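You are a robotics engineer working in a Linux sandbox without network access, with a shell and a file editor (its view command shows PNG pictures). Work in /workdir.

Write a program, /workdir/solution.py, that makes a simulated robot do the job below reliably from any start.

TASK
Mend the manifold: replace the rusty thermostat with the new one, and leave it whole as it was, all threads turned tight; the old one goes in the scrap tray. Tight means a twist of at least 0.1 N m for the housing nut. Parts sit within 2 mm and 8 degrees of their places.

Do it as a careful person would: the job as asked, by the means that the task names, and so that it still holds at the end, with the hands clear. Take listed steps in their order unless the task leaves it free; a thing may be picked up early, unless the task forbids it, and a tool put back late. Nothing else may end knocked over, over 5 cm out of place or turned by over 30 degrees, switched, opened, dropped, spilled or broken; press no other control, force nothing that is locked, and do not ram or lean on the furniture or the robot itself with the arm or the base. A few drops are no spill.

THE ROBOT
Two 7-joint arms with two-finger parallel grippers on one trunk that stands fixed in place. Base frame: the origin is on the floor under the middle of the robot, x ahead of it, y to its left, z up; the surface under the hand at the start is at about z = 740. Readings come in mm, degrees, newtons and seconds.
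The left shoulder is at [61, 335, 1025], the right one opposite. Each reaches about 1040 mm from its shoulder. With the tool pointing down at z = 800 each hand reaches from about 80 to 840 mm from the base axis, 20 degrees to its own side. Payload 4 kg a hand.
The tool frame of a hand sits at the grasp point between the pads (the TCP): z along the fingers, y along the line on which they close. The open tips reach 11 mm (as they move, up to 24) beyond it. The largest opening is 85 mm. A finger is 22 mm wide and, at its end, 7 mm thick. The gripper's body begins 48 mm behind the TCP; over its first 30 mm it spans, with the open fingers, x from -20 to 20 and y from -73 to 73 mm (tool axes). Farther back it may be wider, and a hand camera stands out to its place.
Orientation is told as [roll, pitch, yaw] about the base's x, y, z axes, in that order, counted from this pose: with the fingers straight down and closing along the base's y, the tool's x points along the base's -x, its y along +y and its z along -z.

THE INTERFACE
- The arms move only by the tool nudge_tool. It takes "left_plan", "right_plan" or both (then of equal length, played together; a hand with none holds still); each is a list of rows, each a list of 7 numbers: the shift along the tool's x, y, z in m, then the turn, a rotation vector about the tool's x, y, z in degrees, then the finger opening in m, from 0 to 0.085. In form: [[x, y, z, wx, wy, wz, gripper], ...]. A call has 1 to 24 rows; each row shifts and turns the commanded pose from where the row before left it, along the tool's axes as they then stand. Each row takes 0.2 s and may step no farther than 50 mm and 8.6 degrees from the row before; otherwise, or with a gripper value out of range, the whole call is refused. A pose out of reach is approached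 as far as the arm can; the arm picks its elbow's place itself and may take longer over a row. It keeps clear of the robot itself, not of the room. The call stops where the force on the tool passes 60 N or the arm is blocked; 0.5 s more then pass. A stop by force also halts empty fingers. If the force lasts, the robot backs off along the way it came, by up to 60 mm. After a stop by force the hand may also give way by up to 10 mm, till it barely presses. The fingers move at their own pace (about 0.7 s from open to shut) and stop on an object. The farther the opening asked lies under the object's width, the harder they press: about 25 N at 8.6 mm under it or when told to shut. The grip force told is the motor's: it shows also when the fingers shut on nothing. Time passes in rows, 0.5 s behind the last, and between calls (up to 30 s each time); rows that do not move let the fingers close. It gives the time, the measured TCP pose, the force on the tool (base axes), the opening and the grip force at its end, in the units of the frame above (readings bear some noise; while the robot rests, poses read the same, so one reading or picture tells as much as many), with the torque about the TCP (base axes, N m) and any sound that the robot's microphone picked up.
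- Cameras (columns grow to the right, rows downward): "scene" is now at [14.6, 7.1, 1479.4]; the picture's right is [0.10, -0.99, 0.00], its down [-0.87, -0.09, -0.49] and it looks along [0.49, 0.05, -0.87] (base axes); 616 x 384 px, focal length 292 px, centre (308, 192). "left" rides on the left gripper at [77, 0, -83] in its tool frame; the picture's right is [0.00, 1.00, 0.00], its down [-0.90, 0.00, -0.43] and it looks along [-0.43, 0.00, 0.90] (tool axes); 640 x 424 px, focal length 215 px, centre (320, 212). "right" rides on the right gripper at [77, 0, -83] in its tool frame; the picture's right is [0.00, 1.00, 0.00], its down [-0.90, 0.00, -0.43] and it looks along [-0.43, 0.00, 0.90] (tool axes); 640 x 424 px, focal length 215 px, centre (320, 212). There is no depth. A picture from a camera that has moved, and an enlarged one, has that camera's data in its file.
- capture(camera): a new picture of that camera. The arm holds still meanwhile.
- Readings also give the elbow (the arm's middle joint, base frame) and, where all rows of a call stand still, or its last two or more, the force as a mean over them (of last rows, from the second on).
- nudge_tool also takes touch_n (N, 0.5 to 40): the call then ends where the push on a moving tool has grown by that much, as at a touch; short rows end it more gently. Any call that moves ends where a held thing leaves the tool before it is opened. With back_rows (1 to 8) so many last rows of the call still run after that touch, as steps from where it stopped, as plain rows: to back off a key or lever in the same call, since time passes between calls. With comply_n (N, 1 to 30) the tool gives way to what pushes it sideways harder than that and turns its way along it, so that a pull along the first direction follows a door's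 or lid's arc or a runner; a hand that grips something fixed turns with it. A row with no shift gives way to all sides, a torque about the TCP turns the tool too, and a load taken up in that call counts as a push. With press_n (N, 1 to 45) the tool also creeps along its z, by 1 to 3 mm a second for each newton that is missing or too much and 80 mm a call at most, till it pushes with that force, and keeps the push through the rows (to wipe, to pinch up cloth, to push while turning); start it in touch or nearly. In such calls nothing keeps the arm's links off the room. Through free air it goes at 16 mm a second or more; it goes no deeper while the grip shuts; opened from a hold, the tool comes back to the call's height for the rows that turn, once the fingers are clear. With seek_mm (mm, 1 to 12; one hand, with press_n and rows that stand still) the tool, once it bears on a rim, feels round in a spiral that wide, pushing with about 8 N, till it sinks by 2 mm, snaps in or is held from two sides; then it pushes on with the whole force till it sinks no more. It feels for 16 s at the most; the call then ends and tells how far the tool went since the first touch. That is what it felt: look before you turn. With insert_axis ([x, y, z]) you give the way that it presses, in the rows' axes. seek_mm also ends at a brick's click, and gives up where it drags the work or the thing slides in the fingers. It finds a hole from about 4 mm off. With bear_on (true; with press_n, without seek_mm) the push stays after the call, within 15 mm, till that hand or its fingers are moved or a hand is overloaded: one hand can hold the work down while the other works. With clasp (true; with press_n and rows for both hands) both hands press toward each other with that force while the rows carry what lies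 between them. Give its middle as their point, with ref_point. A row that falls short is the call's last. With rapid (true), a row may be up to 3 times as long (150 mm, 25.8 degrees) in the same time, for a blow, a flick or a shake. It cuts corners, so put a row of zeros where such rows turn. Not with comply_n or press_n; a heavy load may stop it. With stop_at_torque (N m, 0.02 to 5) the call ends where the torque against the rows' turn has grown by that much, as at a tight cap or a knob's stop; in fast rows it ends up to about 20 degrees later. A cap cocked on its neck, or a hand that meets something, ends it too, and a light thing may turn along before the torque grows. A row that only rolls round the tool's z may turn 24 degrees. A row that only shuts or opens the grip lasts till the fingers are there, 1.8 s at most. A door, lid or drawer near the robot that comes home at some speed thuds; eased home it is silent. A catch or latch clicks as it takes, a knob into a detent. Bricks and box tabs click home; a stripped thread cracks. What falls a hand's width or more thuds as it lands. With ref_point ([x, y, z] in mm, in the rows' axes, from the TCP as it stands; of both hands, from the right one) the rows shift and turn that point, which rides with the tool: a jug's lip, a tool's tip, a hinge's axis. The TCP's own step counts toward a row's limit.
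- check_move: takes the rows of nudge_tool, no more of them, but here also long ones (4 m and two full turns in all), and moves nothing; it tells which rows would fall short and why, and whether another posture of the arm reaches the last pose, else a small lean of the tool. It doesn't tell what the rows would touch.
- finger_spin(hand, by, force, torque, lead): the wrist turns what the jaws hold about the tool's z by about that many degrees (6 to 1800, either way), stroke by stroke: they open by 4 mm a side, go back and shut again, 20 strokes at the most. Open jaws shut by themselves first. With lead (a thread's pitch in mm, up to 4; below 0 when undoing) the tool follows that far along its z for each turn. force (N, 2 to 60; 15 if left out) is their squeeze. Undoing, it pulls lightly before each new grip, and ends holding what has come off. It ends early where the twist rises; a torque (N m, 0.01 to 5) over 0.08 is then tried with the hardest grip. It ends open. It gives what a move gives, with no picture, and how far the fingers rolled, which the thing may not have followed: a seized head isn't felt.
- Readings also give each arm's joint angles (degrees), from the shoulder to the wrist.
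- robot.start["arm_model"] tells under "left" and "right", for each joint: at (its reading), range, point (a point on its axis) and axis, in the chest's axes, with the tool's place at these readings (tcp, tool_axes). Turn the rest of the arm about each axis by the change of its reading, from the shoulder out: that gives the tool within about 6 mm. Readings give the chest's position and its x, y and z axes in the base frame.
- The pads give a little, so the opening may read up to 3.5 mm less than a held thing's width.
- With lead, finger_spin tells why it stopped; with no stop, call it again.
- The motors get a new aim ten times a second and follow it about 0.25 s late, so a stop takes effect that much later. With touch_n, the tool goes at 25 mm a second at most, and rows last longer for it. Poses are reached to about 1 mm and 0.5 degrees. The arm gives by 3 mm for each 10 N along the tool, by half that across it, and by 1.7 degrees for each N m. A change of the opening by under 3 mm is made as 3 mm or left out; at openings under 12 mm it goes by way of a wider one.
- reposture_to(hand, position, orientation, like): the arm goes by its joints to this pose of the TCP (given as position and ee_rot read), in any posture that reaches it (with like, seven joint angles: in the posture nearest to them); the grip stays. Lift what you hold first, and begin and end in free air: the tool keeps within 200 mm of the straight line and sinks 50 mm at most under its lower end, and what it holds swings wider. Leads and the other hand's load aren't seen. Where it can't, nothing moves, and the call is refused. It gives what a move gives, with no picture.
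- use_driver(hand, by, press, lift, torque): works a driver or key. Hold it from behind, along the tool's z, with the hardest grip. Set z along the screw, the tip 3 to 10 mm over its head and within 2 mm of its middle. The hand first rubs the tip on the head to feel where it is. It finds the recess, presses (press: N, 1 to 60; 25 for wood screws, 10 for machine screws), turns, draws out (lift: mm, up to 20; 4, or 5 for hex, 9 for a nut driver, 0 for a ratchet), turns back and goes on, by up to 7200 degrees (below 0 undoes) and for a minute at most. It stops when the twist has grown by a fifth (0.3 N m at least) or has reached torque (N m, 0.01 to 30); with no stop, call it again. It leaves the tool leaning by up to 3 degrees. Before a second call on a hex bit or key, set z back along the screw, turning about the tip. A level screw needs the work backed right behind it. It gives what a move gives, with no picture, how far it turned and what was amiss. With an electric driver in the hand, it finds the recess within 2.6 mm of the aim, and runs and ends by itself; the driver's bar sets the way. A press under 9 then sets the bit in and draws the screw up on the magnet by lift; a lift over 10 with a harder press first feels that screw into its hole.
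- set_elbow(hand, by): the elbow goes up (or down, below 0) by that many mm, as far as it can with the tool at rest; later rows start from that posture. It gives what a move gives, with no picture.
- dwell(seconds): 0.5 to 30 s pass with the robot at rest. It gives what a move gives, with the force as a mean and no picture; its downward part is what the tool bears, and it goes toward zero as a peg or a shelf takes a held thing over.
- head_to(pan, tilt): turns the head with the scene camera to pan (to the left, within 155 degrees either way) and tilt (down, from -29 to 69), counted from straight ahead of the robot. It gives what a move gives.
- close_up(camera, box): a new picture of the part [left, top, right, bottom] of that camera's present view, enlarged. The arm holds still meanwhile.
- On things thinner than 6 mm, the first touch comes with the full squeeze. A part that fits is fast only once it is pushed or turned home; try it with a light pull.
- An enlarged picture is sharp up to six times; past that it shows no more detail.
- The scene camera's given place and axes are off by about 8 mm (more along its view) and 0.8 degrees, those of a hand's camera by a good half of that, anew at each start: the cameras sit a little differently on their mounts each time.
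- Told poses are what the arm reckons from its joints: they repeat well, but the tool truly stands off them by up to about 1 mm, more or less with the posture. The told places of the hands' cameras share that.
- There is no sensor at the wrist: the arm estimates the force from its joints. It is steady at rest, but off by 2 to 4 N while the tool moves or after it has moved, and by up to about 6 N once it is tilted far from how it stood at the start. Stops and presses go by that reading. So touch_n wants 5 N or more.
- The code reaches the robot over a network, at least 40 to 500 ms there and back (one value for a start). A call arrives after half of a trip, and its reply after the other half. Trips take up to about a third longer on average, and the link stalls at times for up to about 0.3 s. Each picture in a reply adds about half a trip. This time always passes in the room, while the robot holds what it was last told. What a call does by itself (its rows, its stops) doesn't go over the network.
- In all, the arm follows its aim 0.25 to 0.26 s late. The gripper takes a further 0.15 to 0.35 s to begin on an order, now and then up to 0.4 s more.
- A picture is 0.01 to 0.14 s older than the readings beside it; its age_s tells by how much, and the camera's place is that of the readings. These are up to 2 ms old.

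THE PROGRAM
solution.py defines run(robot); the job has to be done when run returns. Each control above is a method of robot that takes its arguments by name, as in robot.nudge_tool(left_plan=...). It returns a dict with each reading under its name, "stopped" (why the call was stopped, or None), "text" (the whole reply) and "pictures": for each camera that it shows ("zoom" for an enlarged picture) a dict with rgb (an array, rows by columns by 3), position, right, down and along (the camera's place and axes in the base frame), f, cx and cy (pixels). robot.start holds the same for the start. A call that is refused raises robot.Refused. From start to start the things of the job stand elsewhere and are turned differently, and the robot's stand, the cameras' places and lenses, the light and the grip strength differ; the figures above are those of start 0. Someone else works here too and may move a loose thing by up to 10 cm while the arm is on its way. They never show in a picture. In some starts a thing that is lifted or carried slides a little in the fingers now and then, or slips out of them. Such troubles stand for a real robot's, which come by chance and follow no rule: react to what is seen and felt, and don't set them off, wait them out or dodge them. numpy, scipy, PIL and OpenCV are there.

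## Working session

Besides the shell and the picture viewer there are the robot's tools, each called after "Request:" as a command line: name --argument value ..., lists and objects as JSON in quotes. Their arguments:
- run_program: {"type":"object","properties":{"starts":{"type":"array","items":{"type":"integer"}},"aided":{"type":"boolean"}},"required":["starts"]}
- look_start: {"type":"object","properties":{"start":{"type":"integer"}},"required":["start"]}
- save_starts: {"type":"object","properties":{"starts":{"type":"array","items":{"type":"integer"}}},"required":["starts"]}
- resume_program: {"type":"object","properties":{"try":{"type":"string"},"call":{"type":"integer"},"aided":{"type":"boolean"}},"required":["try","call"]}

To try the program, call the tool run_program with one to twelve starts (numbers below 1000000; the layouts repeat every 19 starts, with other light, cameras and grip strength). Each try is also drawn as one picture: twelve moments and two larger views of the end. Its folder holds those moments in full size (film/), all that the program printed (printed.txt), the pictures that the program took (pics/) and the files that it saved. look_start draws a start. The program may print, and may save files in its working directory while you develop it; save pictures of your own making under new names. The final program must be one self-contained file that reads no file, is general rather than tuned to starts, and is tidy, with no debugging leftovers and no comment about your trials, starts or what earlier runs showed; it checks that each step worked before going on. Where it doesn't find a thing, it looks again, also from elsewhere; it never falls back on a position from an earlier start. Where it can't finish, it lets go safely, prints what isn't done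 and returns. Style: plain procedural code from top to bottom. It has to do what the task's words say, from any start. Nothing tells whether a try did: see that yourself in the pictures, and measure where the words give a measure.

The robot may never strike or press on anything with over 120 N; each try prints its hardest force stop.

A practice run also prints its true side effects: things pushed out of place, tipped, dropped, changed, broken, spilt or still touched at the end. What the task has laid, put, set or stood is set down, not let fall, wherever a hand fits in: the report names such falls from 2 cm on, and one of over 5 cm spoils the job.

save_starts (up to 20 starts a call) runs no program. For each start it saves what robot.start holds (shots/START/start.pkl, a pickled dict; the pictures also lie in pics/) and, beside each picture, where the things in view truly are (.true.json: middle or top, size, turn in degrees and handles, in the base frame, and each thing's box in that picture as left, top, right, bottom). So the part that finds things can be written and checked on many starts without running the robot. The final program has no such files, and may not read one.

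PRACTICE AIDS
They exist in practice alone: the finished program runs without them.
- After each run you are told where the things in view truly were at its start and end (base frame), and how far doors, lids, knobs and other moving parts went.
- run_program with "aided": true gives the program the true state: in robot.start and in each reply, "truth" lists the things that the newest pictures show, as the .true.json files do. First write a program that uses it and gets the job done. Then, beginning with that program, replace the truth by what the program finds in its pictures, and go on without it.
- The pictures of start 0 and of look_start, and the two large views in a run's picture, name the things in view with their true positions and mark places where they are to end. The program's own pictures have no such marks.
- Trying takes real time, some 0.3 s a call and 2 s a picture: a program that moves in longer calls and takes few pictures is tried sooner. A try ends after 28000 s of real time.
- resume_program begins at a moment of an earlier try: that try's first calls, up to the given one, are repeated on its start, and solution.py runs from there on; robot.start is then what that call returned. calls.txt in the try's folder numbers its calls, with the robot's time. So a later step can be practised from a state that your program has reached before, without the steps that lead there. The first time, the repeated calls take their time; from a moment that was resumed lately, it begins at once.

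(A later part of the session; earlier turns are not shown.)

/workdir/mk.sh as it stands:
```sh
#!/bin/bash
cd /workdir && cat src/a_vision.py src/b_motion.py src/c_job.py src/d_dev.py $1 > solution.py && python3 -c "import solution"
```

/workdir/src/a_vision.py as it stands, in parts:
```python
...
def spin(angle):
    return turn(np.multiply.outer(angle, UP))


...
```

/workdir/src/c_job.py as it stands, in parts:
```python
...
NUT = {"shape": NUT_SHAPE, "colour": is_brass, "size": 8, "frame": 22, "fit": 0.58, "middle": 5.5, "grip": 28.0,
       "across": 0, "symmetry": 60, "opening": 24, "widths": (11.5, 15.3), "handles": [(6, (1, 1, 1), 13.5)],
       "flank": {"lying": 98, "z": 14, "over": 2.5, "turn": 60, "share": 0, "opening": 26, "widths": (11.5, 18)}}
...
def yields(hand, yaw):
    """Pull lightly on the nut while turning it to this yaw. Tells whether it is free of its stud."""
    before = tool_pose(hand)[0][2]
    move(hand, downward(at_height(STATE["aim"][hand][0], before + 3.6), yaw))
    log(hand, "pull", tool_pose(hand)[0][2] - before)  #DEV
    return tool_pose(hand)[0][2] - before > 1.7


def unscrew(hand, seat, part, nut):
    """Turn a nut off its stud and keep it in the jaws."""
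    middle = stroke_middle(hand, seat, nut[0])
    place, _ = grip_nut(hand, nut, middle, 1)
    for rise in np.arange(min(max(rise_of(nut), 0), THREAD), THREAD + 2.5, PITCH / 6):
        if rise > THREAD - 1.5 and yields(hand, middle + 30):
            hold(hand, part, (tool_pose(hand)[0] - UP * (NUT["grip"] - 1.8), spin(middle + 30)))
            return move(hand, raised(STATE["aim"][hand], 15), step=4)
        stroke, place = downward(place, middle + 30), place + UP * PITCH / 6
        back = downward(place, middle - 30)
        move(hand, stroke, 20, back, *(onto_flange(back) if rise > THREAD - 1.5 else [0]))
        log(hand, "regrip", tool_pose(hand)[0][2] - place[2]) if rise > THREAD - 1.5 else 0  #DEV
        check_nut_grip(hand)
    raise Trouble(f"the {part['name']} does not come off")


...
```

```bash
cd /workdir && python3 - <<'EOF'
p='src/c_job.py'; s=open(p).read()
s=s.replace('''    """Turn a nut off its stud and keep it in the jaws."""''','''    """Turn a nut off its stud and keep it in the jaws. The last strokes overshoot, so that it is never left at its thread's very end."""''')
s=s.replace("yields(hand, middle + 30):","yields(hand, middle + 40):")
s=s.replace('''(NUT["grip"] - 1.8), spin(middle + 30)))''','''(NUT["grip"] - 1.8), spin(middle + 40)))''')
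s=s.replace("[2] - before > 1.7","[2] - before > 1.3")
open(p,'w').write(s)
EOF
grep -E "TROUBLE|NOTE|STEP|stub|calibrated" runs/023_start3/log.txt | head -16 | cut -c1-170; grep "recognise 2 rusty" runs/023_start3/log.txt | head -3 | cut -c1-150
```

```text
   0.0 l STEP get the left hand's bearings  | w 85.3 g 0.0 J [18, 24, -22, 80, 9, 77, 140]
  32.5 l calibrated [-1.08 -2.3   3.23 -0.33 -0.18  0.25] [0.61 0.66 0.72 0.62] score 0.61 at [375.73 -94.98 812.  ] tilt 0.0 yaw 87.9 | off [0.73 1.02 0.  ] tilt 0 dyaw 
  32.5 r STEP get the right hand's bearings  | w 85.3 g 0.2 J [-20, 4, -1, 98, 0, 78, 1]
  56.0 r calibrated [ 3.94 -3.26  7.87  0.41 -0.07  0.08] [0.66 0.67 0.65 0.66] score 0.65 at [374.23 -95.47 812.  ] tilt 0.0 yaw 87.8 | off [-0.77  0.53  0.  ] tilt 0 dy
  56.0 r STEP take off the first nut  | w 85.3 g 0.1 J [4, 26, -46, 106, 22, 57, 56]
 243.9 r STEP take off the second nut  | w 24.4 g 0.0 J [72, 16, 67, 123, -18, 52, 41]
 428.0 r STEP take off the housing  | w 24.4 g 0.2 J [86, 42, 60, 87, -37, 72, 49]
 459.8 r STEP put the rusty thermostat in the scrap tray  | w 55.7 g 0.0 J [35, 30, -38, 97, 20, 60, 21]
 486.4 r NOTE None stopped in row 6 (right hand): the held thing left the tool; the commanded pose is now the measured one []  | w 0.0 g 22.1 J [-30, 40, -81, 112, 43, 67
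 486.4 r TROUBLE the rusty thermostat slipped out of the fingers  | w 0.0 g 22.1 J [-30, 40, -81, 112, 43, 67, 21]
 543.2 r TROUBLE the jaws missed the rusty thermostat  | w 68.4 g 0.0 J [1, 32, -12, 111, 10, 38, 0]
 572.9 r TROUBLE the jaws missed the rusty thermostat  | w 68.4 g 0.0 J [57, 60, 84, 114, -64, 74, -101]
 599.2 r TROUBLE the jaws missed the rusty thermostat  | w 68.4 g 0.0 J [15, 31, 6, 112, -5, 38, 23]
 626.0 r TROUBLE the jaws missed the rusty thermostat  | w 68.4 g 0.1 J [-34, 64, -83, 110, 68, 75, 135]
 654.4 r TROUBLE the jaws missed the rusty thermostat  | w 68.4 g 0.0 J [-9, 34, -28, 111, 24, 41, -4]
 680.9 r TROUBLE the jaws missed the rusty thermostat  | w 68.4 g 0.1 J [-33, 78, -97, 110, 77, 93, 131]
 474.0 r recognise 2 rusty thermostat 0.66 score 0.65 at [373.04 -95.48 809.15] tilt 0.0 yaw 87.3 | off [-0.96  0.52  0.15] tilt 0 dyaw -1 | w 55.7 g 
 528.5 r recognise 2 rusty thermostat 0.2 score 0.66 at [ 462.4  -263.17  762.89] tilt 58.7 yaw 152.7 | off [-0.84  0.76 -0.19] tilt 59 dyaw -0 | w 8.
 557.4 r recognise 2 rusty thermostat 0.22 score 0.72 at [ 459.4  -257.39  762.66] tilt 57.9 yaw 145.5 | off [-1.6   0.04 -0.46] tilt 58 dyaw -0 | w 6
```

```bash
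cd /workdir && cat mk.sh && wc -l src/* && cat src/c_job.py
```

```text
#!/bin/bash
cd /workdir && cat src/a_vision.py src/b_motion.py src/c_job.py src/d_dev.py $1 > solution.py && python3 -c "import solution"
  404 src/a_vision.py
  259 src/b_motion.py
  734 src/c_job.py
   25 src/d_dev.py
 1422 total


# ---------------------------------------------------------------- finding the things

SEAT_Z = TABLE + 72
LUG = 10.0  # a tight nut's height over the seat
THREAD = 7.5  # how far it rises before it comes off
PITCH = 1.25
STUB = np.array([45.0, 55.0, -44.0])  # the manifold's brass hose stub, from the seat

# size: radius of its patch of colour; frame: radius of a close-up; fit: least score of a true fit; middle and grip:
# heights of its middle and of the TCP over its origin; across: the tool's yaw on it; widths: what the jaws may read on it.
# flank tells how it is taken when it lies: at z along its axis, with the tips at least so far over the ground; and how
# far it is turned in one go, for which share of that the hand leans as it takes it.
# handles are where else it can be pinched: (z along its axis, its axes along which the jaws may shut, thickness).
NUT = {"shape": NUT_SHAPE, "colour": is_brass, "size": 8, "frame": 22, "fit": 0.58, "middle": 5.5, "grip": 28.0,
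       "across": 0, "symmetry": 60, "opening": 24, "widths": (11.5, 15.3), "handles": [(6, (1, 1, 1), 13.5)],
       "flank": {"lying": 98, "z": 14, "over": 2.5, "turn": 60, "share": 0, "opening": 26, "widths": (11.5, 18)}}
NUTS = {STUDS[0]: dict(NUT, name="first nut", stud=STUDS[0]), STUDS[1]: dict(NUT, name="second nut", stud=STUDS[1])}
HOUSING = {"name": "housing", "shape": HOUSING_SHAPE, "colour": is_steel, "size": 35, "frame": 62, "fit": 0.45, "middle": 30, "grip": 61.0,
           "across": 90, "symmetry": 180, "opening": 55, "widths": (30, 36), "handles": [(50, (1, 1, 0), 33)],
           "flank": {"lying": 108, "z": 52, "over": 6, "turn": 60, "share": 0, "opening": 50, "widths": (30, 37)}}
NEW = {"name": "new thermostat", "shape": THERMOSTAT_SHAPE, "colour": is_steel, "size": 22, "frame": 40, "fit": 0.45, "middle": 0, "grip": 32.5,
       "across": 0, "symmetry": 180, "opening": 28, "widths": (9, 14), "handles": [(16, (0, 1, 0), 12), (-15, (1, 1, 0), 26), (1, (1, 1, 0), 54)],
       "flank": {"lying": 59, "z": 1.2, "over": 10, "turn": 80, "share": 0.35, "opening": 68, "widths": (50, 56)}}
RUSTY = dict(NEW, name="rusty thermostat", colour=is_brown)
PARTS = [*NUTS.values(), HOUSING, NEW, RUSTY]

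# Rounded blocks: (x, y, half length, half width, radius, height).
MANIFOLD_BLOCKS = ([(0, 0, 900, 900, 0, -72), (0, 0, 100, 55, 0, -60), (0, 0, 72, 40, 0, -31), (*STUB[:2], 8, 15, 0, -35), (0, 0, 0, 0, 36, 0)]
                   + [(x, y, 0, 0, 8, -54) for x in (-90, 90) for y in (-41, 41)]
                   + [(x, 0, 0, 0, radius, height) for x in STUDS for radius, height in ((13, 0), (5, 20))])
HOUSING_BLOCKS = [(0, 0, 0, 0, 35, 10), (0, 0, 28, 0, 22, 10), (0, 0, 47, 0, 13, 10), (0, 0, 0, 0, 29, 28), (0, 0, 0, 0, 18, 66)]
TRAY_BLOCKS = [(x, 0, 2, 60, 0, 28) for x in (-73, 73)] + [(0, y, 75, 2, 0, 28) for y in (-58, 58)]


def room_over(points, frame, blocks):
    """By how much these points stay over the blocks of a thing."""
    local, blocks = ((points - frame[0]) @ frame[1])[:, None], np.array(blocks)
    over = np.linalg.norm(np.maximum(np.abs(local[..., :2] - blocks[:, :2]) - blocks[:, 2:4], 0), axis=2) < blocks[:, 4] + 1.5
    return (local[..., 2] - blocks[:, 5])[over].min(initial=100.0)


def middle_of(part, pose):
    return pose[0] + pose[1][:, 2] * part["middle"]


def stands(pose):
    return tilt_of(pose[1][:, 2]) < 25


def resting_height(part, rotation):
    """How far the part's lowest point lies under its origin."""
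    radius, bottom, top, x = part["shape"]["solids"].T
    up = rotation[2]
    solids = x * up[0] + np.minimum(bottom * up[2], top * up[2]) - radius * math.hypot(up[0], up[1])
    return -min(solids.min(), (part["shape"]["round"][:, :3] @ up).min())


def steady(part, views, fit):
    """A fit that is nearly upright is made again as an upright one."""
    if tilt_of(fit[1][1][:, 2]) > 3:
        return fit
    return refine(part["shape"], views, (fit[1][0], upright(fit[1][1])), 0.5, [0, 0, 1])


def stud_at(x):
    return STATE["seat"][0] + STATE["seat"][1][:, 0] * x


def recognise(part, views, middles, reach):
    """The part's best fit near a row of places: (score, pose), with no score if it cannot lie so or is the other thermostat."""
    fits = [search(part["shape"], views, middles, reach, lean=2, middle=part["middle"])]
    if fits[0][0] < part["fit"] + 0.18:
        fits.append(search(part["shape"], views, middles, reach, EVERY_WAY, 5, part["middle"]))
    score, pose = steady(part, views, best_first(fits)[0])
    log(STATE["working"], "recognise", len(views), part["name"], fits[0][0], fit=(score, pose), part=part)  #DEV
    other = part["shape"] is THERMOSTAT_SHAPE and looks_rusty(views[-1], pose[0]) != (part is RUSTY)
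    sunk = -room_over(pose[0] + part["shape"]["round"][:, :3] @ pose[1].T, STATE["seat"], MANIFOLD_BLOCKS[:3])
    log(STATE["working"], "sunk", sunk) if sunk > 6 else 0  #DEV
    return 0 if other or sunk > 12 else score, pose


def glimpse(hand, part, place, doubt=0):
    """The part's best fit in a picture of this place, at any height: (score, its middle, the view)."""
    view, reach = look(hand, place, part["frame"] + 20 + doubt), 8 + part["size"] / 2 + doubt
    if "stud" in part:
        seat, box = STATE["seat"], np.array(list(itertools.product((-1, 1), repeat=3)))
        other_brass = [STUB + box * [10, 18, 10], [-part["stud"], 0, LUG + 9.5] + box * 9.5]
        patch = brass_near(view, place, [seat[0] + corners @ seat[1].T for corners in other_brass])
        if patch is None:
            return 0, place, view
        (place, view), reach = patch, 5
    score, pose = recognise(part, [view], along_sight(view, place, np.linspace(TABLE + 5, SEAT_Z + 45, 20)), reach)
    return score, middle_of(part, pose), view


def locate(hand, part):
    """A loose part's pose, however it lies. It has to look right from two sides."""
    def sift(places, doubt=0):
        return [middle for score, middle, _ in best_first(glimpse(hand, part, place, doubt) for place in places) if score > part["fit"]]

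    for place in likely_places(hand, part["colour"], TABLE + part["size"], part["size"], STATE["near"].get(part["name"]), sift):
        yaw, first = easy_yaw(hand, place), None
        for by in (0, 70, -70):
            hover(hand, place, yaw + by)
            score, middle, view = glimpse(hand, part, place)
            if first:
                middles = along_sight(first, place, place[2] + np.linspace(-20, 20, 17))
                both, pose = recognise(part, [first, view], middles, 2 + part["size"] / 4)
                if both > part["fit"]:
                    STATE["near"][part["name"]] = middle_of(part, pose)
                    return pose
            if score > part["fit"]:
                first, place = view, middle
            elif by and not first:
                break
    raise Missing(part, "nowhere to be seen")


def find_seat(hand):
    """The pose of the thermostat's seat on the manifold, with or without the housing on it."""
    for place in likely_places(hand, is_dark_green, TABLE + 25, 70, STATE["seat"][0]):
        place = at_height(place, SEAT_Z)
        hover(hand, place, back=60)
        views = [look(hand, place + UP * 15, 85)]
        for reach in (5, 45):
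            score, pose = best_first(search(model, views, [place], reach) for model in (SEAT_SHAPE, HOUSING_SHAPE))[0]
            log(hand, "seat", fit=(score, pose))  #DEV
            if score > 0.5:
                STATE["seat"] = twin_nearest(pose, STATE["seat"][1], 180)
                return STATE["seat"]
    raise Trouble("the manifold is nowhere to be seen")


def find_tray(hand):
    """The middle of the scrap tray's floor. Notes how its rim lies."""
    for place in likely_places(hand, is_red, TABLE + 10, 55, STATE["near"].get("tray")):
        hover(hand, place, height=CLEAR + 80, back=60)
        view = wide_view(hand)
        for tray in patches([view], is_red, TABLE + 28, 55, 1):
            red = (mean_within(share_of([view], is_red, TABLE + 28), 6) > 0.5) & (np.linalg.norm(GRID - tray[:2], axis=2) < 110)
            middle, sides, angle = cv2.minAreaRect(GRID[red].astype("f4"))
            log(hand, "tray", np.array(middle), np.array(sides), angle + 90 * (sides[0] < sides[1]), [(t["centre"], t["yaw"]) for t in STATE["reading"].get("truth", []) if t["name"] == "scrap tray" and "centre" in t])  #DEV
            if apart(middle, place) < 30:
                STATE["tray"] = at_height(middle, TABLE), spin(angle + 90 * (sides[0] < sides[1]))
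                STATE["near"]["tray"] = at_height(middle, TABLE + 4)
                return STATE["near"]["tray"]
    raise Trouble("the scrap tray is nowhere to be seen")


def free_spot(hand, near, room, sideways=0.0, but=None):
    """A bare place on the table close to near, with this much room round it and that far to both sides of the arm."""
    wood = share_of(STATE["table"], is_wood, TABLE)
    things = [(STATE["near"][part["name"]], 1.6 * part["size"] + 10) for part in PARTS if part is not but and part["name"] in STATE["near"]]
    clearances = [np.linalg.norm(GRID - place[:2], axis=2) - radius for place, radius in things + STATE["taken"] + [(STATE["seat"][0], 95)]]
    clearance = np.min(clearances + [distance_to(mean_within(wood, 5) < 0.45), off_leaflet() - 60], 0)
    arm = GRID - shoulder(hand)
    least = np.min([read_off(clearance, GRID + way * unit(arm)[..., ::-1] * [-1, 1]) for way in (-sideways, 0, sideways)], 0)
    off_edge = distance_to(mean_within(wood, 80) < 0.1) - 55
    awkward = np.abs(np.linalg.norm(arm, axis=2) - 450) - 140
    cost = np.linalg.norm(GRID - near[:2], axis=2) - 2 * np.minimum(least, room + 25) - 2 * np.minimum(off_edge, 120)
    cost += 30 * (np.maximum(room - least, 0) + np.maximum(awkward, 0)) + sideways / 15 * np.maximum(-SIDE[hand] * GRID[..., 1], 0)
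    log(hand, "spot", GRID.reshape(-1, 2)[cost.argmin()], least.ravel()[cost.argmin()], room, off_edge.ravel()[cost.argmin()])  #DEV
    return at_height(GRID.reshape(-1, 2)[cost.argmin()], TABLE)


# ---------------------------------------------------------------- picking and placing

def tips_beyond(opening):
    return 24.2 - 13.2 * (opening / 85) ** 3


def headroom(part, grip):
    """By how much the fingers, body and camera stay over the table, manifold, housing and tray in this grip."""
    half, tips = grip["opening"] / 2, tips_beyond(grip["opening"])
    fingers = [(x, half + y, z) for x in (-11, -5.5, 0, 5.5, 11) for y, z in ((0, tips), (7, tips), (14, -5), (22, -15), (30, -25))]
    body = [(x, y, -48) for x in (-20, 0, 20) for y in range(0, 76, 5)] + [(x, y, -65) for x in range(-40, 101, 10) for y in (0, 12, 25)]
    points = np.array(fingers + body)
    points = grip["tool"][0] + np.vstack([points, points * [1, -1, 1]]) @ grip["tool"][1].T
    things = [(STATE["seat"], MANIFOLD_BLOCKS)] + ([(STATE["tray"], TRAY_BLOCKS)] if "tray" in STATE else [])
    if part is not HOUSING:
        things.append(((STATE["near"].get(HOUSING["name"], STATE["seat"][0] + UP * 30) - UP * 30, STATE["seat"][1]), HOUSING_BLOCKS))
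    return min(room_over(points, *thing) for thing in things)


def cornered(part, grips):
    return STATE["misses"] > 1 or max(headroom(part, grip) for grip in grips) < 0


def on_top(part, pose):
    """Grips on a standing part from above."""
    place = pose[0] + pose[1][:, 2] * part["grip"]
    return [dict(part, tool=(place, twin @ spin(part["across"]) @ FINGERS_DOWN)) for twin in twins(pose[1], part["symmetry"])]


def on_flank(part, pose, lean=0.0, yaws=(180,)):
    """Grips on a lying part across its level diameter; at yaw 180 the camera is on the side of the part's top."""
    flank = part["flank"]
    tips = pose[0] + pose[1][:, 2] * flank["z"]
    tips[2] = max(tips[2] - 13, pose[0][2] - resting_height(part, pose[1]) + flank["over"])
    rotations = [spin(heading(pose[1])) @ turn([0, lean, 0]) @ spin(yaw) @ FINGERS_DOWN for yaw in yaws]
    return [dict(flank, tool=(tips - rotation[:, 2] * tips_beyond(flank["widths"][1]), rotation)) for rotation in rotations]


def pinches(part, pose):
    """Grips on any handle of a part however it lies, upright or leaning, with the middle or an edge of the pads."""
    points = pose[0] + part["shape"]["edges"][:, :3] @ pose[1].T
    ground, grips = pose[0][2] - resting_height(part, pose[1]), []
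    for z, ways, thickness in part["handles"]:
        closings = unit(spin(np.arange(0.0, 360, 15))[:, :, 0] @ pose[1] * ways) @ pose[1].T
        for closing, lean, off in itertools.product(np.unique(closings.round(4), axis=0), range(-30, 31, 15), (-6, 0, 6)):
            rotation = spin(bearing(closing) - 90) @ turn([90 - tilt_of(closing), 0, 0]) @ turn([0, lean, 0]) @ FINGERS_DOWN
            tips = pose[0] + pose[1][:, 2] * z + rotation[:, 0] * off
            lowest = tips[2] - np.abs(rotation[2, :2]) @ [11, thickness / 2 + 10]
            depth, slant = min(7, (lowest - ground - 2.5) / -rotation[2, 2]), tilt_of(-rotation[:, 2])
            tips = tips + rotation[:, 2] * depth
            local = (points - tips) @ rotation
            span = 2 * np.abs(local[(np.abs(local[:, 0]) < 12.5) & (local[:, 2] < 1.5), 1]).max(initial=thickness / 2)
            if slant < 42 and depth > 0.5 and span < thickness + 8:
                grips.append({"tool": (tips - rotation[:, 2] * tips_beyond(thickness), rotation), "opening": span + 4 + thickness / 8,
                              "widths": (thickness - 5.5, thickness + 5.5), "cost": 2 * slant + 5 * abs(off) - 5 * depth + thickness})
    return grips


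def onto_flange(tool):
    """Stops that shut the jaws on a standing nut as low as can be, with their tips resting on its flange."""
    return [14.5, raised(tool, -2.8), 0]


def hold(hand, part, pose):
    STATE["load"][hand] = {"part": part, "pose": compose(inverse(tool_pose(hand)), pose), "width": width(hand),
                           "at rest": upright(pose[1]) if stands(pose) else pose[1]}
    STATE["dropped"].discard(part["name"])


def let_go(hand, opening, back=35):
    forget_load(hand)
    place, rotation = STATE["aim"][hand]
    move(hand, opening, (place - rotation[:, 2] * back, rotation), step=12)


def grasp(hand, part, pose, grips):
    """Take a part in the easiest of these grips that has room, after a last look from close by. After a miss, vary the choice."""
    if apart(pose[0], shoulder(hand)) > max(REACH, apart(pose[0], shoulder(OTHER[hand]))):
        raise Missing(part, f"out of the {hand} hand's reach")
    grips = [dict(grip, room=min(headroom(part, grip), 1)) for grip in grips]
    grip = min(grips, default=None, key=lambda grip: strain(hand, grip["tool"]) + grip.get("cost", 0) - 100 * grip["room"]
               - 15 * STATE["misses"] * RANDOM.gumbel())
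    if grip is None or grip["room"] < -15:
< truncated lines 259-408 >
...es). Gives their place and yaw."""
    yaw = middle + way * (wrap(way * (bearing(nut[1][:, 0]) - middle) + 6, 60) - 6)
    tool = downward(nut[0] + UP * (NUT["grip"] - min(rise_of(nut), 0)), yaw)
    fly(hand, raised(tool, 58), 20)
    if move(hand, tool, step=5, touch=10):
        raise Trouble("the jaws met something over the nut")
    move(hand, 0)
    check_nut_grip(hand)
    return tool[0], yaw


def check_nut_grip(hand):
    if not NUT["widths"][0] < width(hand) < NUT["widths"][1]:
        raise Trouble("the jaws lost the nut's flats")


def yields(hand, yaw):
    """Pull lightly on the nut while turning it to this yaw. Tells whether it is free of its stud."""
    before = tool_pose(hand)[0][2]
    move(hand, downward(at_height(STATE["aim"][hand][0], before + 3.6), yaw))
    log(hand, "pull", tool_pose(hand)[0][2] - before)  #DEV
    return tool_pose(hand)[0][2] - before > 1.3


def unscrew(hand, seat, part, nut):
    """Turn a nut off its stud and keep it in the jaws. The last strokes overshoot, so that it is never left at its thread's very end."""
    middle = stroke_middle(hand, seat, nut[0])
    place, _ = grip_nut(hand, nut, middle, 1)
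    for rise in np.arange(min(max(rise_of(nut), 0), THREAD), THREAD + 2.5, PITCH / 6):
        if rise > THREAD - 1.5 and yields(hand, middle + 40):
            hold(hand, part, (tool_pose(hand)[0] - UP * (NUT["grip"] - 1.8), spin(middle + 40)))
            return move(hand, raised(STATE["aim"][hand], 15), step=4)
        stroke, place = downward(place, middle + 30), place + UP * PITCH / 6
        back = downward(place, middle - 30)
        move(hand, stroke, 20, back, *(onto_flange(back) if rise > THREAD - 1.5 else [0]))
        log(hand, "regrip", tool_pose(hand)[0][2] - place[2]) if rise > THREAD - 1.5 else 0  #DEV
        check_nut_grip(hand)
    raise Trouble(f"the {part['name']} does not come off")


def start_nut(hand, seat, x):
    """Set the held nut on its stud and turn it till a pull shows that its thread has caught."""
    stud = stud_at(x)
    middle = stroke_middle(hand, seat, stud)
    rotation = upright(spin(middle + 30) @ FINGERS_DOWN @ STATE["load"][hand]["pose"][1])
    for doubt in (0, 0, -1.5, 1.5, -3):
        goal, view = bring_over(hand, stud + UP * (LUG + THREAD), [rotation], 24)
        score, (tip, _) = best_first(refine(STUD_SHAPE, [view], (stud, seat[1]), [shift, shift, 0], 0) for shift in (0.5, 2))[0]
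        log(hand, "stud", score, tip - stud)  #DEV
        if score < 0.3:
            break
        place = at_height(tip, goal[0][2]) + unit(view["at"] - tip) * [doubt, doubt, 0] * 2
        lower(hand, (place, rotation), 2)
        nut = load_pose(hand)[0]
        move(hand, compose((nut, spin(-60)), compose((-nut, np.eye(3)), STATE["aim"][hand])), step=1)
        seated, before = STATE["aim"][hand], tool_pose(hand)[0][2]
        move(hand, raised(seated, 4.5))
        log(hand, "tug", tool_pose(hand)[0][2] - before)  #DEV
        if tool_pose(hand)[0][2] - before < 1.2:
            move(hand, seated)
            return let_go(hand, 20, 58)
        move(hand, raised(seated, 25), step=6)
    raise Trouble("the nut has not caught its thread")


def run_down(hand, seat, nut):
    """Screw a nut down, stroke by stroke, till it begins to lever the shut jaws apart."""
    middle = stroke_middle(hand, seat, nut[0])
    place, yaw = grip_nut(hand, nut, middle, -1)
    flats = min(width(hand), 13.0)
    while place[2] > SEAT_Z + LUG + NUT["grip"] - 1.2 and width(hand) < flats + 0.8:
        new_grip = []
        if yaw < middle - 28:
            yaw = middle + 30
            new_grip = [20, downward(place, yaw), 0]
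        by = min(30, yaw - middle + 30)
        yaw, place = yaw - by, place - UP * PITCH * by / 360
        move(hand, *new_grip, downward(place, yaw))
        check_nut_grip(hand)
    log(hand, "down", place[2] - NUT["grip"])  #DEV
    let_go(hand, 19, 58)


def is_tight(hand, seat, nut):
    """Twist a nut till it levers the jaws apart, which takes their squeeze times the length of a flat. Tells whether it bore that."""
    middle = stroke_middle(hand, seat, nut[0])
    place, yaw = grip_nut(hand, nut, middle, -1)
    flats, twist = min(width(hand), 13.0), 0.0
    trace = [(0, width(hand), STATE["reading"][hand + "_moment"][2])]  #DEV
    for by in range(4, 32, 4):
        move(hand, downward(place, yaw - by))
        trace.append((by, width(hand), STATE["reading"][hand + "_moment"][2]))  #DEV
        if width(hand) > flats + 1.0:
            twist = STATE["reading"][hand + "_grip_force"] * 0.0075
            break
    move(hand, 19)  #DEV
    log(hand, "twist", twist, trace, STATE["reading"][hand + "_moment"][2])  #DEV
    let_go(hand, 19, 58)
    return twist > 0.1


# ---------------------------------------------------------------- the steps
# Each step looks at how things stand, takes the work further, and tells whether it has found it done.

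def align_head():
    """Shift the head's camera so that it sees the manifold where the hands do. The housing hides the far side from it."""
    head = STATE["overviews"][0]
    for patch in patches([head], is_dark_green, TABLE + 25, 70, 1):
        shift = (STATE["seat"][0] - patch - [20, 0, 0]) * [1, 1, 0]
        log("left", "head", shift)  #DEV
        if np.linalg.norm(shift) < 70:
            STATE["table"][0] = dict(head, at=head["at"] + shift)


def calibrate(hand):
    """Learn how this hand's camera sits on it, from the housing on the manifold."""
    for place in likely_places(hand, is_dark_green, TABLE + 25, 70, STATE["near"].get("manifold")):
        yaw, place = easy_yaw(hand, place), at_height(place, SEAT_Z)
        hover(hand, place, yaw, CLEAR + 60)
        pictures = [close_up(hand, place + UP * 30, 100)]
        view = view_of(pictures[0])
        score, pose = search(HOUSING_SHAPE, [view], along_sight(view, place, SEAT_Z + np.array([-8, 0, 8])), 50, lean=1)
        log(hand, "first", fit=(score, pose))  #DEV
        if score < HOUSING["fit"]:
            continue
        place = STATE["near"]["manifold"] = at_height(pose[0], SEAT_Z)
        for by, shift in ((-80, 0), (0, spin(yaw)[:, 1] * 45), (80, 0)):
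            hover(hand, place + shift, yaw + by)
            pictures.append(close_up(hand, place + UP * 30, 70))
            STATE["table"].append(wide_view(hand))
        error, pose = mount_error(pictures, np.zeros(6), (place, upright(pose[1])))
        scores = [match(HOUSING_SHAPE, [view_of(picture, error)], pose[0][None], pose[1][None], 0.3)[0] for picture in pictures]
        log(hand, "calibrated", error, np.array(scores), fit=(min(scores), pose), part=HOUSING)  #DEV
        brass = mean_within(share_of(STATE["table"], is_brass, SEAT_Z + STUB[2]), 8)
        rotations = twins(pose[1], 180)
        stubs = read_off(brass, (pose[0] + rotations @ STUB)[None, :, :2])
        log(hand, "stub", stubs, bearing(rotations[stubs.argmax()][:, 0]))  #DEV
        STATE["error"][hand], STATE["seat"] = error, (pose[0], rotations[stubs.argmax()])
        align_head()
        return min(scores) > HOUSING["fit"]
    raise Trouble("the manifold is nowhere to be seen")


def set_aside(hand, part):
    if not STATE["load"][hand]:
        pose = locate(hand, part)
        in_tray = "tray" in STATE["near"] and apart(pose[0], STATE["near"]["tray"]) < 68
        if tilt_of(pose[1][:, 2]) < 10 and pose[0][2] < TABLE + 6 and not in_tray:
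            return True
        fetch(hand, part, pose)
    park(hand)
    return False


def bring_closer(hand, part):
    """Put a part where both hands reach it."""
    if not STATE["load"][hand]:
        pose = locate(hand, part)
        grasp(hand, part, pose, pinches(part, pose))
    park(hand, np.array([350.0, 0.0]))
    return True


def take_off_nut(hand, x):
    part = NUTS[x]
    if not STATE["load"][hand] and apart(STATE["near"].get(part["name"], stud_at(x)), stud_at(x)) < 20:
        seat = find_seat(hand)
        nut = nut_on_stud(hand, seat, x)
        if nut is not None:
            STATE["near"][part["name"]] = middle_of(part, nut)
            unscrew(hand, seat, part, nut)
        elif part["name"] not in STATE["near"]:
            raise Trouble(f"the {part['name']} is not to be seen on its stud")
    return set_aside(hand, part)


def take_off_housing(hand):
    if not STATE["load"][hand] and HOUSING["name"] not in STATE["near"]:
        fetch(hand, HOUSING, find_seat(hand))
    return set_aside(hand, HOUSING)


def scrap_rusty(hand):
    if RUSTY["name"] not in STATE["near"]:
        STATE["near"][RUSTY["name"]] = find_seat(hand)[0]
    tray = find_tray(hand)
    if not STATE["load"][hand]:
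        pose = locate(hand, RUSTY)
        if apart(pose[0], tray) < 45 and pose[0][2] < TABLE + 38 and RUSTY["name"] not in STATE["dropped"]:
            return True
        grips = on_top(RUSTY, pose)
        grasp(hand, RUSTY, pose, grips if stands(pose) and not cornered(RUSTY, grips) else pinches(RUSTY, pose))
    set_down(hand, tray, spin(np.arange(0.0, 360, 30)) @ STATE["load"][hand]["at rest"])
    return False


def put_on_seat(hand, part, depth, entry):
    """Fit the new thermostat into its recess, or the housing over its studs."""
    if not STATE["load"][hand]:
        pose, seat = locate(hand, part), STATE["seat"]
        askew = abs(wrap(bearing(pose[1][:, 0]) - bearing(seat[1][:, 0]), 180))
        log(hand, "sits", pose[0] - seat[0] + UP * depth, askew)  #DEV
        home = apart(pose[0], seat[0]) < 2 and pose[0][2] < SEAT_Z - depth + 1.5 and tilt_of(pose[1][:, 2]) < 2 and askew < 4
        if home and part["name"] not in STATE["dropped"]:
            return True
        fetch(hand, part, pose)
    seat = find_seat(hand)
    goal, _ = bring_over(hand, seat[0] - UP * depth, [seat[1]] if part is HOUSING else twins(seat[1], 180), entry + 22)
    if abs(lower(hand, goal, entry)) > 2:
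        lift_off(hand, f"the {part['name']} has not gone home")
    let_go(hand, part["opening"])
    return False


def put_on_nut(hand, x):
    if not STATE["load"][hand]:
        seat = find_seat(hand)
        nut = nut_on_stud(hand, seat, x)
        if nut is not None:
            if rise_of(nut) < 1.2:
                return True
            run_down(hand, seat, nut)
            return False
        fetch(hand, NUTS[x], locate(hand, NUTS[x]))
    else:
        find_seat(hand)
    start_nut(hand, STATE["seat"], x)
    return False


def tighten_nut(hand, x):
    seat = find_seat(hand)
    nut = nut_on_stud(hand, seat, x)
    if nut is None:
        raise Trouble(f"the {NUTS[x]['name']} is not on its stud")
    return is_tight(hand, seat, nut) and rise_of(nut) < 1.2


STEPS = [
    ("get the left hand's bearings", "left", calibrate, ()),
    ("get the right hand's bearings", "right", calibrate, ()),
    ("take off the first nut", "right", take_off_nut, (STUDS[0],)),
    ("take off the second nut", "right", take_off_nut, (STUDS[1],)),
    ("take off the housing", "right", take_off_housing, ()),
    ("put the rusty thermostat in the scrap tray", "right", scrap_rusty, ()),
    ("fit the new thermostat", "left", put_on_seat, (NEW, 3, 3)),
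    ("put the housing back", "right", put_on_seat, (HOUSING, 0, 20)),
    ("put the first nut back", "right", put_on_nut, (STUDS[0],)),
    ("put the second nut back", "right", put_on_nut, (STUDS[1],)),
    ("tighten the first nut", "right", tighten_nut, (STUDS[0],)),
    ("tighten the second nut", "right", tighten_nut, (STUDS[1],)),
    ("see that the rusty thermostat is still in the tray", "right", scrap_rusty, ()),
]


# ---------------------------------------------------------------- the job

def begin(robot):
    """Take stock of the arms and of what the first pictures show."""
    STATE.update(robot=robot, reading=dict(robot.start), aim={}, jaws={}, load={}, error={}, lens={}, near={},
                 dropped=set(), misses=0)
    pictures = robot.start["pictures"]
    views = STATE["table"] = [view_of(pictures["scene"])]
    for hand in SIDE:
        place, rotation = STATE["aim"][hand] = tool_pose(hand)
        STATE["jaws"][hand], STATE["load"][hand], STATE["error"][hand] = 85, None, np.zeros(6)
        view = hand_view(hand, pictures[hand])
        STATE["lens"][hand] = dict(view, at=(view["at"] - place) @ rotation, axes=rotation.T @ view["axes"])
        views.append(view)
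    for name, colour, height, radius in (("manifold", is_dark_green, 25, 70), ("tray", is_red, 10, 55), (NEW["name"], is_steel, 30, 22)):
        STATE["near"].update({name: place for place in patches(views, colour, TABLE + height, radius, 1)})
    spare = STATE["near"].get(NEW["name"])
    cups = [] if spare is None else [cup for cup in patches(views, is_brown, TABLE + 35, 14) if apart(cup, spare) < 130]
    STATE["taken"] = [(cup, 80) for cup in cups]


def back_off(hand):
    """After trouble: free the fingers of whatever they don't carry and rise; an arm at the end of its reach starts afresh."""
    if not STATE["load"][hand] and STATE["jaws"][hand] == 0:
        move(hand, width(hand) + 7)
    cramped, (place, rotation) = STATE.pop("cramped", False), STATE["aim"][hand]
    try:
        move(hand, (at_height(place, max(place[2], TABLE + 360 if cramped else CLEAR)), rotation), step=15)
    except Trouble:
        cramped = STATE.pop("cramped", False)
    if cramped:
        STATE["misses"] += 1
        unwind(hand)


def work(hand, step, arguments):
    """Repeat a step till it finds its work done. What this hand cannot see or reach, the other brings closer."""
    patience, trouble = 14, None
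    while patience > -8:
        try:
            if trouble:
                back_off(hand)
            if patience <= 0 or (isinstance(trouble, Missing) and step is bring_closer):
                break
            if isinstance(trouble, Missing):
                work(OTHER[hand], bring_closer, (trouble.part,))
            if hand != STATE["working"]:
                overview()
                STATE["working"] = hand
            if step(hand, *arguments):
                return True
            trouble = None
        except Trouble as caught:
            print("Trouble:", caught)
            log(hand, "TROUBLE", str(caught))  #DEV
            trouble = caught
        patience -= 5 if isinstance(trouble, Missing) else 1
    return False


def withdraw(hand):
    """Set down what the hand still holds and take it out of the way."""
    if STATE["load"][hand]:
        park(hand)
    go_home(hand)
    return True


def run(robot):
    begin(robot)
    for number, (what, hand, step, arguments) in enumerate(STEPS):
        log(hand, "STEP", what)  #DEV
        STATE.update(working=None, overviews=[])
        if not work(hand, step, arguments):
            print("Not done:", "; ".join(left[0] for left in STEPS[number:]))
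            break
    else:
        print("Done: the new thermostat is in, both nuts are tight and the rusty one is in the scrap tray.")
    for hand in ("right", "left"):
        work(hand, withdraw, ())
```

```bash
cd /workdir && cat src/b_motion.py
```

```text
# ---------------------------------------------------------------- moving the arms

FINGERS_DOWN = np.diag([-1.0, 1.0, -1.0])
SIDE = {"left": 1, "right": -1}
OTHER = {"left": "right", "right": "left"}
REACH = 690  # from the shoulder, with the fingers down
CLEAR = TABLE + 185  # a hand and its load pass over everything on the table at this height
ELBOW_UP = [-18, 0, 0, 100, 0, 80, 0]
STATE = {}


class Trouble(Exception):
    """A step has not worked."""


class Missing(Trouble):
    """This hand cannot see or reach a part."""

    def __init__(self, part, why):
        super().__init__(f"the {part['name']} is {why}")
        self.part = part


def call(control, **arguments):
    try:
        reply = getattr(STATE["robot"], control)(**arguments)
    except STATE["robot"].Refused as refusal:
        raise Trouble(f"{control} was refused ({refusal})")
    STATE["reading"].update(reply)
    return reply


def tool_pose(hand):
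    angles = STATE["reading"][hand + "_ee_rot"]
    rotation = Rotation.from_euler("xyz", angles, degrees=True).as_matrix() @ FINGERS_DOWN
    return np.array(STATE["reading"][hand + "_position"], float), rotation


def width(hand):
    return STATE["reading"][hand + "_width"]


def downward(place, yaw):
    return np.array(place, float), spin(yaw) @ FINGERS_DOWN


def yaw_of(tool):
    return bearing(tool[1][:, 1]) - 90


def raised(pose, by):
    return pose[0] + UP * by, pose[1]


def rows_between(start, end, opening, step):
    """Rows of a straight move, rounded as the robot rounds them, and the pose that they lead to."""
    (place, rotation), twist = start, turn_vector(start[1].T @ end[1])
    length = np.linalg.norm(end[0] - place)
    count = max(1, math.ceil(np.linalg.norm(twist) / 22))
    only_roll = math.hypot(*twist[:2]) < 0.15 and length < 1.2 * count
    if not only_roll:
        count = max(1, math.ceil(np.linalg.norm(twist) / 8), math.ceil(length / step))
    rows = []
    for share in np.arange(1, count + 1) / count:
        shift = np.round((start[0] + (end[0] - start[0]) * share - place) @ rotation, 1)
        swing = np.round(turn_vector(rotation.T @ start[1] @ turn(twist * share)), 1) * (UP if only_roll else 1)
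        rows.append([*(shift / 1000).tolist(), *swing.tolist(), opening / 1000])
        place, rotation = place + rotation @ shift, rotation @ turn(swing)
    return rows, (place, rotation)


def move(hand, *stops, step=40.0, touch=None):
    """Go through the stops, each a pose or an opening of the jaws. Tells whether a touch ended the move."""
    start = aim = STATE["aim"][hand]
    rows = []
    for stop in stops:
        if np.isscalar(stop):
            STATE["jaws"][hand] = min(stop, 85)
            rows.append([0, 0, 0, 0, 0, 0, STATE["jaws"][hand] / 1000])
        else:
            more, aim = rows_between(aim, stop, STATE["jaws"][hand], step)
            rows += more
    for first in range(0, len(rows), 24):
        reply = call("nudge_tool", **{hand + "_plan": rows[first:first + 24]}, **({"touch_n": touch} if touch else {}))
        short = any("out of reach" in key for key in reply)
        if reply["stopped"] or short:
            break
    touched = "changed by as much as was asked" in (reply["stopped"] or "")
    if touched:
        way = unit(aim[0] - start[0])
        aim = start[0] + way * ((tool_pose(hand)[0] - start[0]) @ way), aim[1]
    elif reply["stopped"] or short:
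        aim = tool_pose(hand)
    STATE["aim"][hand] = aim
    if reply.get("heard") or short or (reply["stopped"] and not touched): log(hand, "NOTE", reply.get("heard"), reply["stopped"], [v for k, v in reply.items() if "out of reach" in k])  #DEV
    load = STATE["load"][hand]
    if load and width(hand) < load["width"] - 4:
        STATE["dropped"].add(load["part"]["name"])
        forget_load(hand)
        raise Trouble(f"the {load['part']['name']} slipped out of the fingers")
    if short or (reply["stopped"] and not touched):
        STATE["cramped"] = short
        raise Trouble(f"the {hand} arm did not get there ({reply['stopped'] or 'out of reach'})")
    return touched


def load_pose(hand):
    return compose(tool_pose(hand), STATE["load"][hand]["pose"])


def forget_load(hand):
    """Note where the hand's load has left it."""
    load = STATE["load"][hand]
    if load:
        part, place = load["part"], middle_of(load["part"], load_pose(hand))
        STATE["near"][part["name"]] = place if place[2] < TABLE + 110 else at_height(place, TABLE + part["size"])
    STATE["load"][hand] = None


def shoulder(hand):
    return np.array(STATE["robot"].start["arm_model"][hand]["point"][1])[:2]


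def wrist_for(hand, tool):
    """The last joint's likely angle at this pose, and the turn about the vertical that keeps it farthest from its ends."""
    now = STATE["aim"][hand]
    swing = wrap(bearing(tool[0][:2] - shoulder(hand)) - bearing(now[0][:2] - shoulder(hand)))
    unturned = STATE["reading"][hand + "_joint angles"][6] + SIDE[hand] * swing
    angle = wrap(unturned - SIDE[hand] * (yaw_of(tool) - yaw_of(now)))
    return angle, SIDE[hand] * (unturned - angle)


def strain(hand, tool):
    """How ill a tool pose suits the wrist and the arm's length."""
    angle, by = wrist_for(hand, tool)
    stretch = apart(tool[0] - 300 * tool[1][:, 2], shoulder(hand))
    return max(abs(angle), 70) + 0.1 * abs(by) + 3 * max(stretch - REACH, 250 - stretch, 0)


def easy_yaw(hand, place):
    """The yaw that puts the wrist in the middle of its range over this place."""
    return SIDE[hand] * wrist_for(hand, downward(place, 0))[0]


def fly(hand, tool, opening=None):
    """Up, over and down to a pose in free air."""
    now = STATE["aim"][hand]
    by = wrist_for(hand, tool)[1]
    if apart(now[0], tool[0]) < 10 and abs(by) < 20:
        stops = [tool]
    else:
        up, over = (at_height(place, max(place[2], CLEAR)) for place in (now[0], tool[0]))
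        stops = [(up, now[1])] if up[2] > now[0][2] else []
        stops += [downward(up + (over - up) * share, yaw_of(now) + by * share) for share in (0.5, 1)] + [tool]
    move(hand, *stops, *([] if opening in (None, STATE["jaws"][hand]) else [opening]))
    place, rotation = tool_pose(hand)
    if np.linalg.norm(place - tool[0]) > 1.2: log(hand, "drift", place - tool[0], turn_vector(rotation @ tool[1].T))  #DEV
    if np.linalg.norm(place - tool[0]) > 2 or np.linalg.norm(turn_vector(rotation.T @ tool[1])) > 1:
        log(hand, "resync", place - tool[0], turn_vector(rotation @ tool[1].T))  #DEV
        STATE["aim"][hand] = place, rotation


def home_of(hand):
    return np.array([380.0, 440 * SIDE[hand], TABLE + 330])


def unwind(hand):
    """Go home by the joints, into a posture with the elbow up and every joint far from its ends."""
    yaw = wrap(bearing(home_of(hand)[:2] - shoulder(hand)) + 180)
    call("reposture_to", hand=hand, position=home_of(hand).tolist(), orientation=[0, 0, yaw], like=ELBOW_UP)
    STATE["aim"][hand] = tool_pose(hand)
    log(hand, "repostured", tool_pose(hand)[0], STATE["reading"]["stopped"])  #DEV


def go_home(hand):
    """Take the hand out of the way, to its own side."""
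    fly(hand, downward(home_of(hand), easy_yaw(hand, home_of(hand))))
    if abs(STATE["reading"][hand + "_joint angles"][2]) > 40:
        unwind(hand)


# ---------------------------------------------------------------- looking with the hands

def wide_view(hand):
    return hand_view(hand, call("capture", camera=hand)["pictures"][hand])


def hand_view(hand, picture):
    view = view_of(picture, STATE["error"][hand])
    return dict(view, fingers=view["centre"][1] + 0.08 * view["f"])


def close_up(hand, place, radius):
    """An enlarged picture round a place, taken once the arm has settled."""
    call("dwell", seconds=0.5)
    (tool, rotation), lens = tool_pose(hand), STATE["lens"][hand]
    view = dict(lens, at=tool + rotation @ lens["at"], axes=rotation @ lens["axes"])
    size = np.array(lens["rgb"].shape[1::-1])
    half = size * min(0.5, radius * view["f"] / max((place - view["at"]) @ view["axes"][:, 2], 1) / size[1])
    middle = np.clip(project(view, place), half, size - half)
    box = [round(float(x)) for x in (*(middle - half), *(middle + half))]
    return call("close_up", camera=hand, box=box)["pictures"]["zoom"]


def look(hand, place, radius):
    return view_of(close_up(hand, place, radius), STATE["error"][hand])


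def hover(hand, place, yaw=None, height=CLEAR, back=0.0):
    """Bring the hand over a place, as near as it reaches; with back, the camera rather than the fingers."""
    yaw = easy_yaw(hand, place) if yaw is None else yaw
    tool, rotation = downward(at_height(place, height), yaw)
    arm = (tool - rotation[:, 0] * back)[:2] - shoulder(hand)
    farthest = REACH - 0.6 * max(height - CLEAR, 0)
    fly(hand, (at_height(shoulder(hand) + unit(arm) * np.clip(np.linalg.norm(arm), 270, farthest), height), rotation))


def off_leaflet():
    """For each cell of the grid, the distance to the upright leaflet, which no hand may come near."""
    return distance_to(mean_within(share_of(STATE["table"], is_white, TABLE), 20) > 0.8)


def overview():
    """Send both hands home and add a view from the head to those of this step."""
    for hand in SIDE:
        go_home(hand)
    call("dwell", seconds=0.5)
    picture = call("capture", camera="scene")["pictures"]["scene"]
    STATE["overviews"].append(dict(STATE["table"][0], rgb=np.asarray(picture["rgb"], np.uint8)))


def likely_places(hand, colour, z, radius, near, sift=None):
    """Places to look for a thing: where it should be, then patches of its colour seen from there and from elsewhere.

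    With sift, which picks places by the shape that lies there, they may also be on the manifold or in the tray,
    and whatever has changed on the table during this step is looked at first.
    """
    def approachable(places):
        return [place for place in places if apart(place, shoulder(hand)) < REACH + 70 and read_off(room, place[None, None, :2]) > 20]

    if near is not None:
        yield near
    room = off_leaflet()
    if sift:
        overview()
        log(hand, "changes", changes(STATE["overviews"][0], STATE["overviews"][-1], z, radius))  #DEV
        for place in approachable(changes(STATE["overviews"][0], STATE["overviews"][-1], z, radius)):
            hover(hand, place, height=CLEAR + 40)
            yield from sift([place], 22)
    grounds = (is_wood, is_dark_green, is_red) if sift else (is_wood,)
    for lookout in ([] if near is None else [near]) + [(x, y * SIDE[hand]) for y in (150, 380, -80) for x in (360, 500)]:
        yaw = easy_yaw(hand, lookout)
        for by in (0, -75, 75):
            hover(hand, lookout, yaw + by, TABLE + 320)
            places = approachable(patches([wide_view(hand)], colour, z, radius, 4, grounds))
            log(hand, "lookout", lookout, by, places)  #DEV
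            yield from approachable(sift(places)) if sift else places
```

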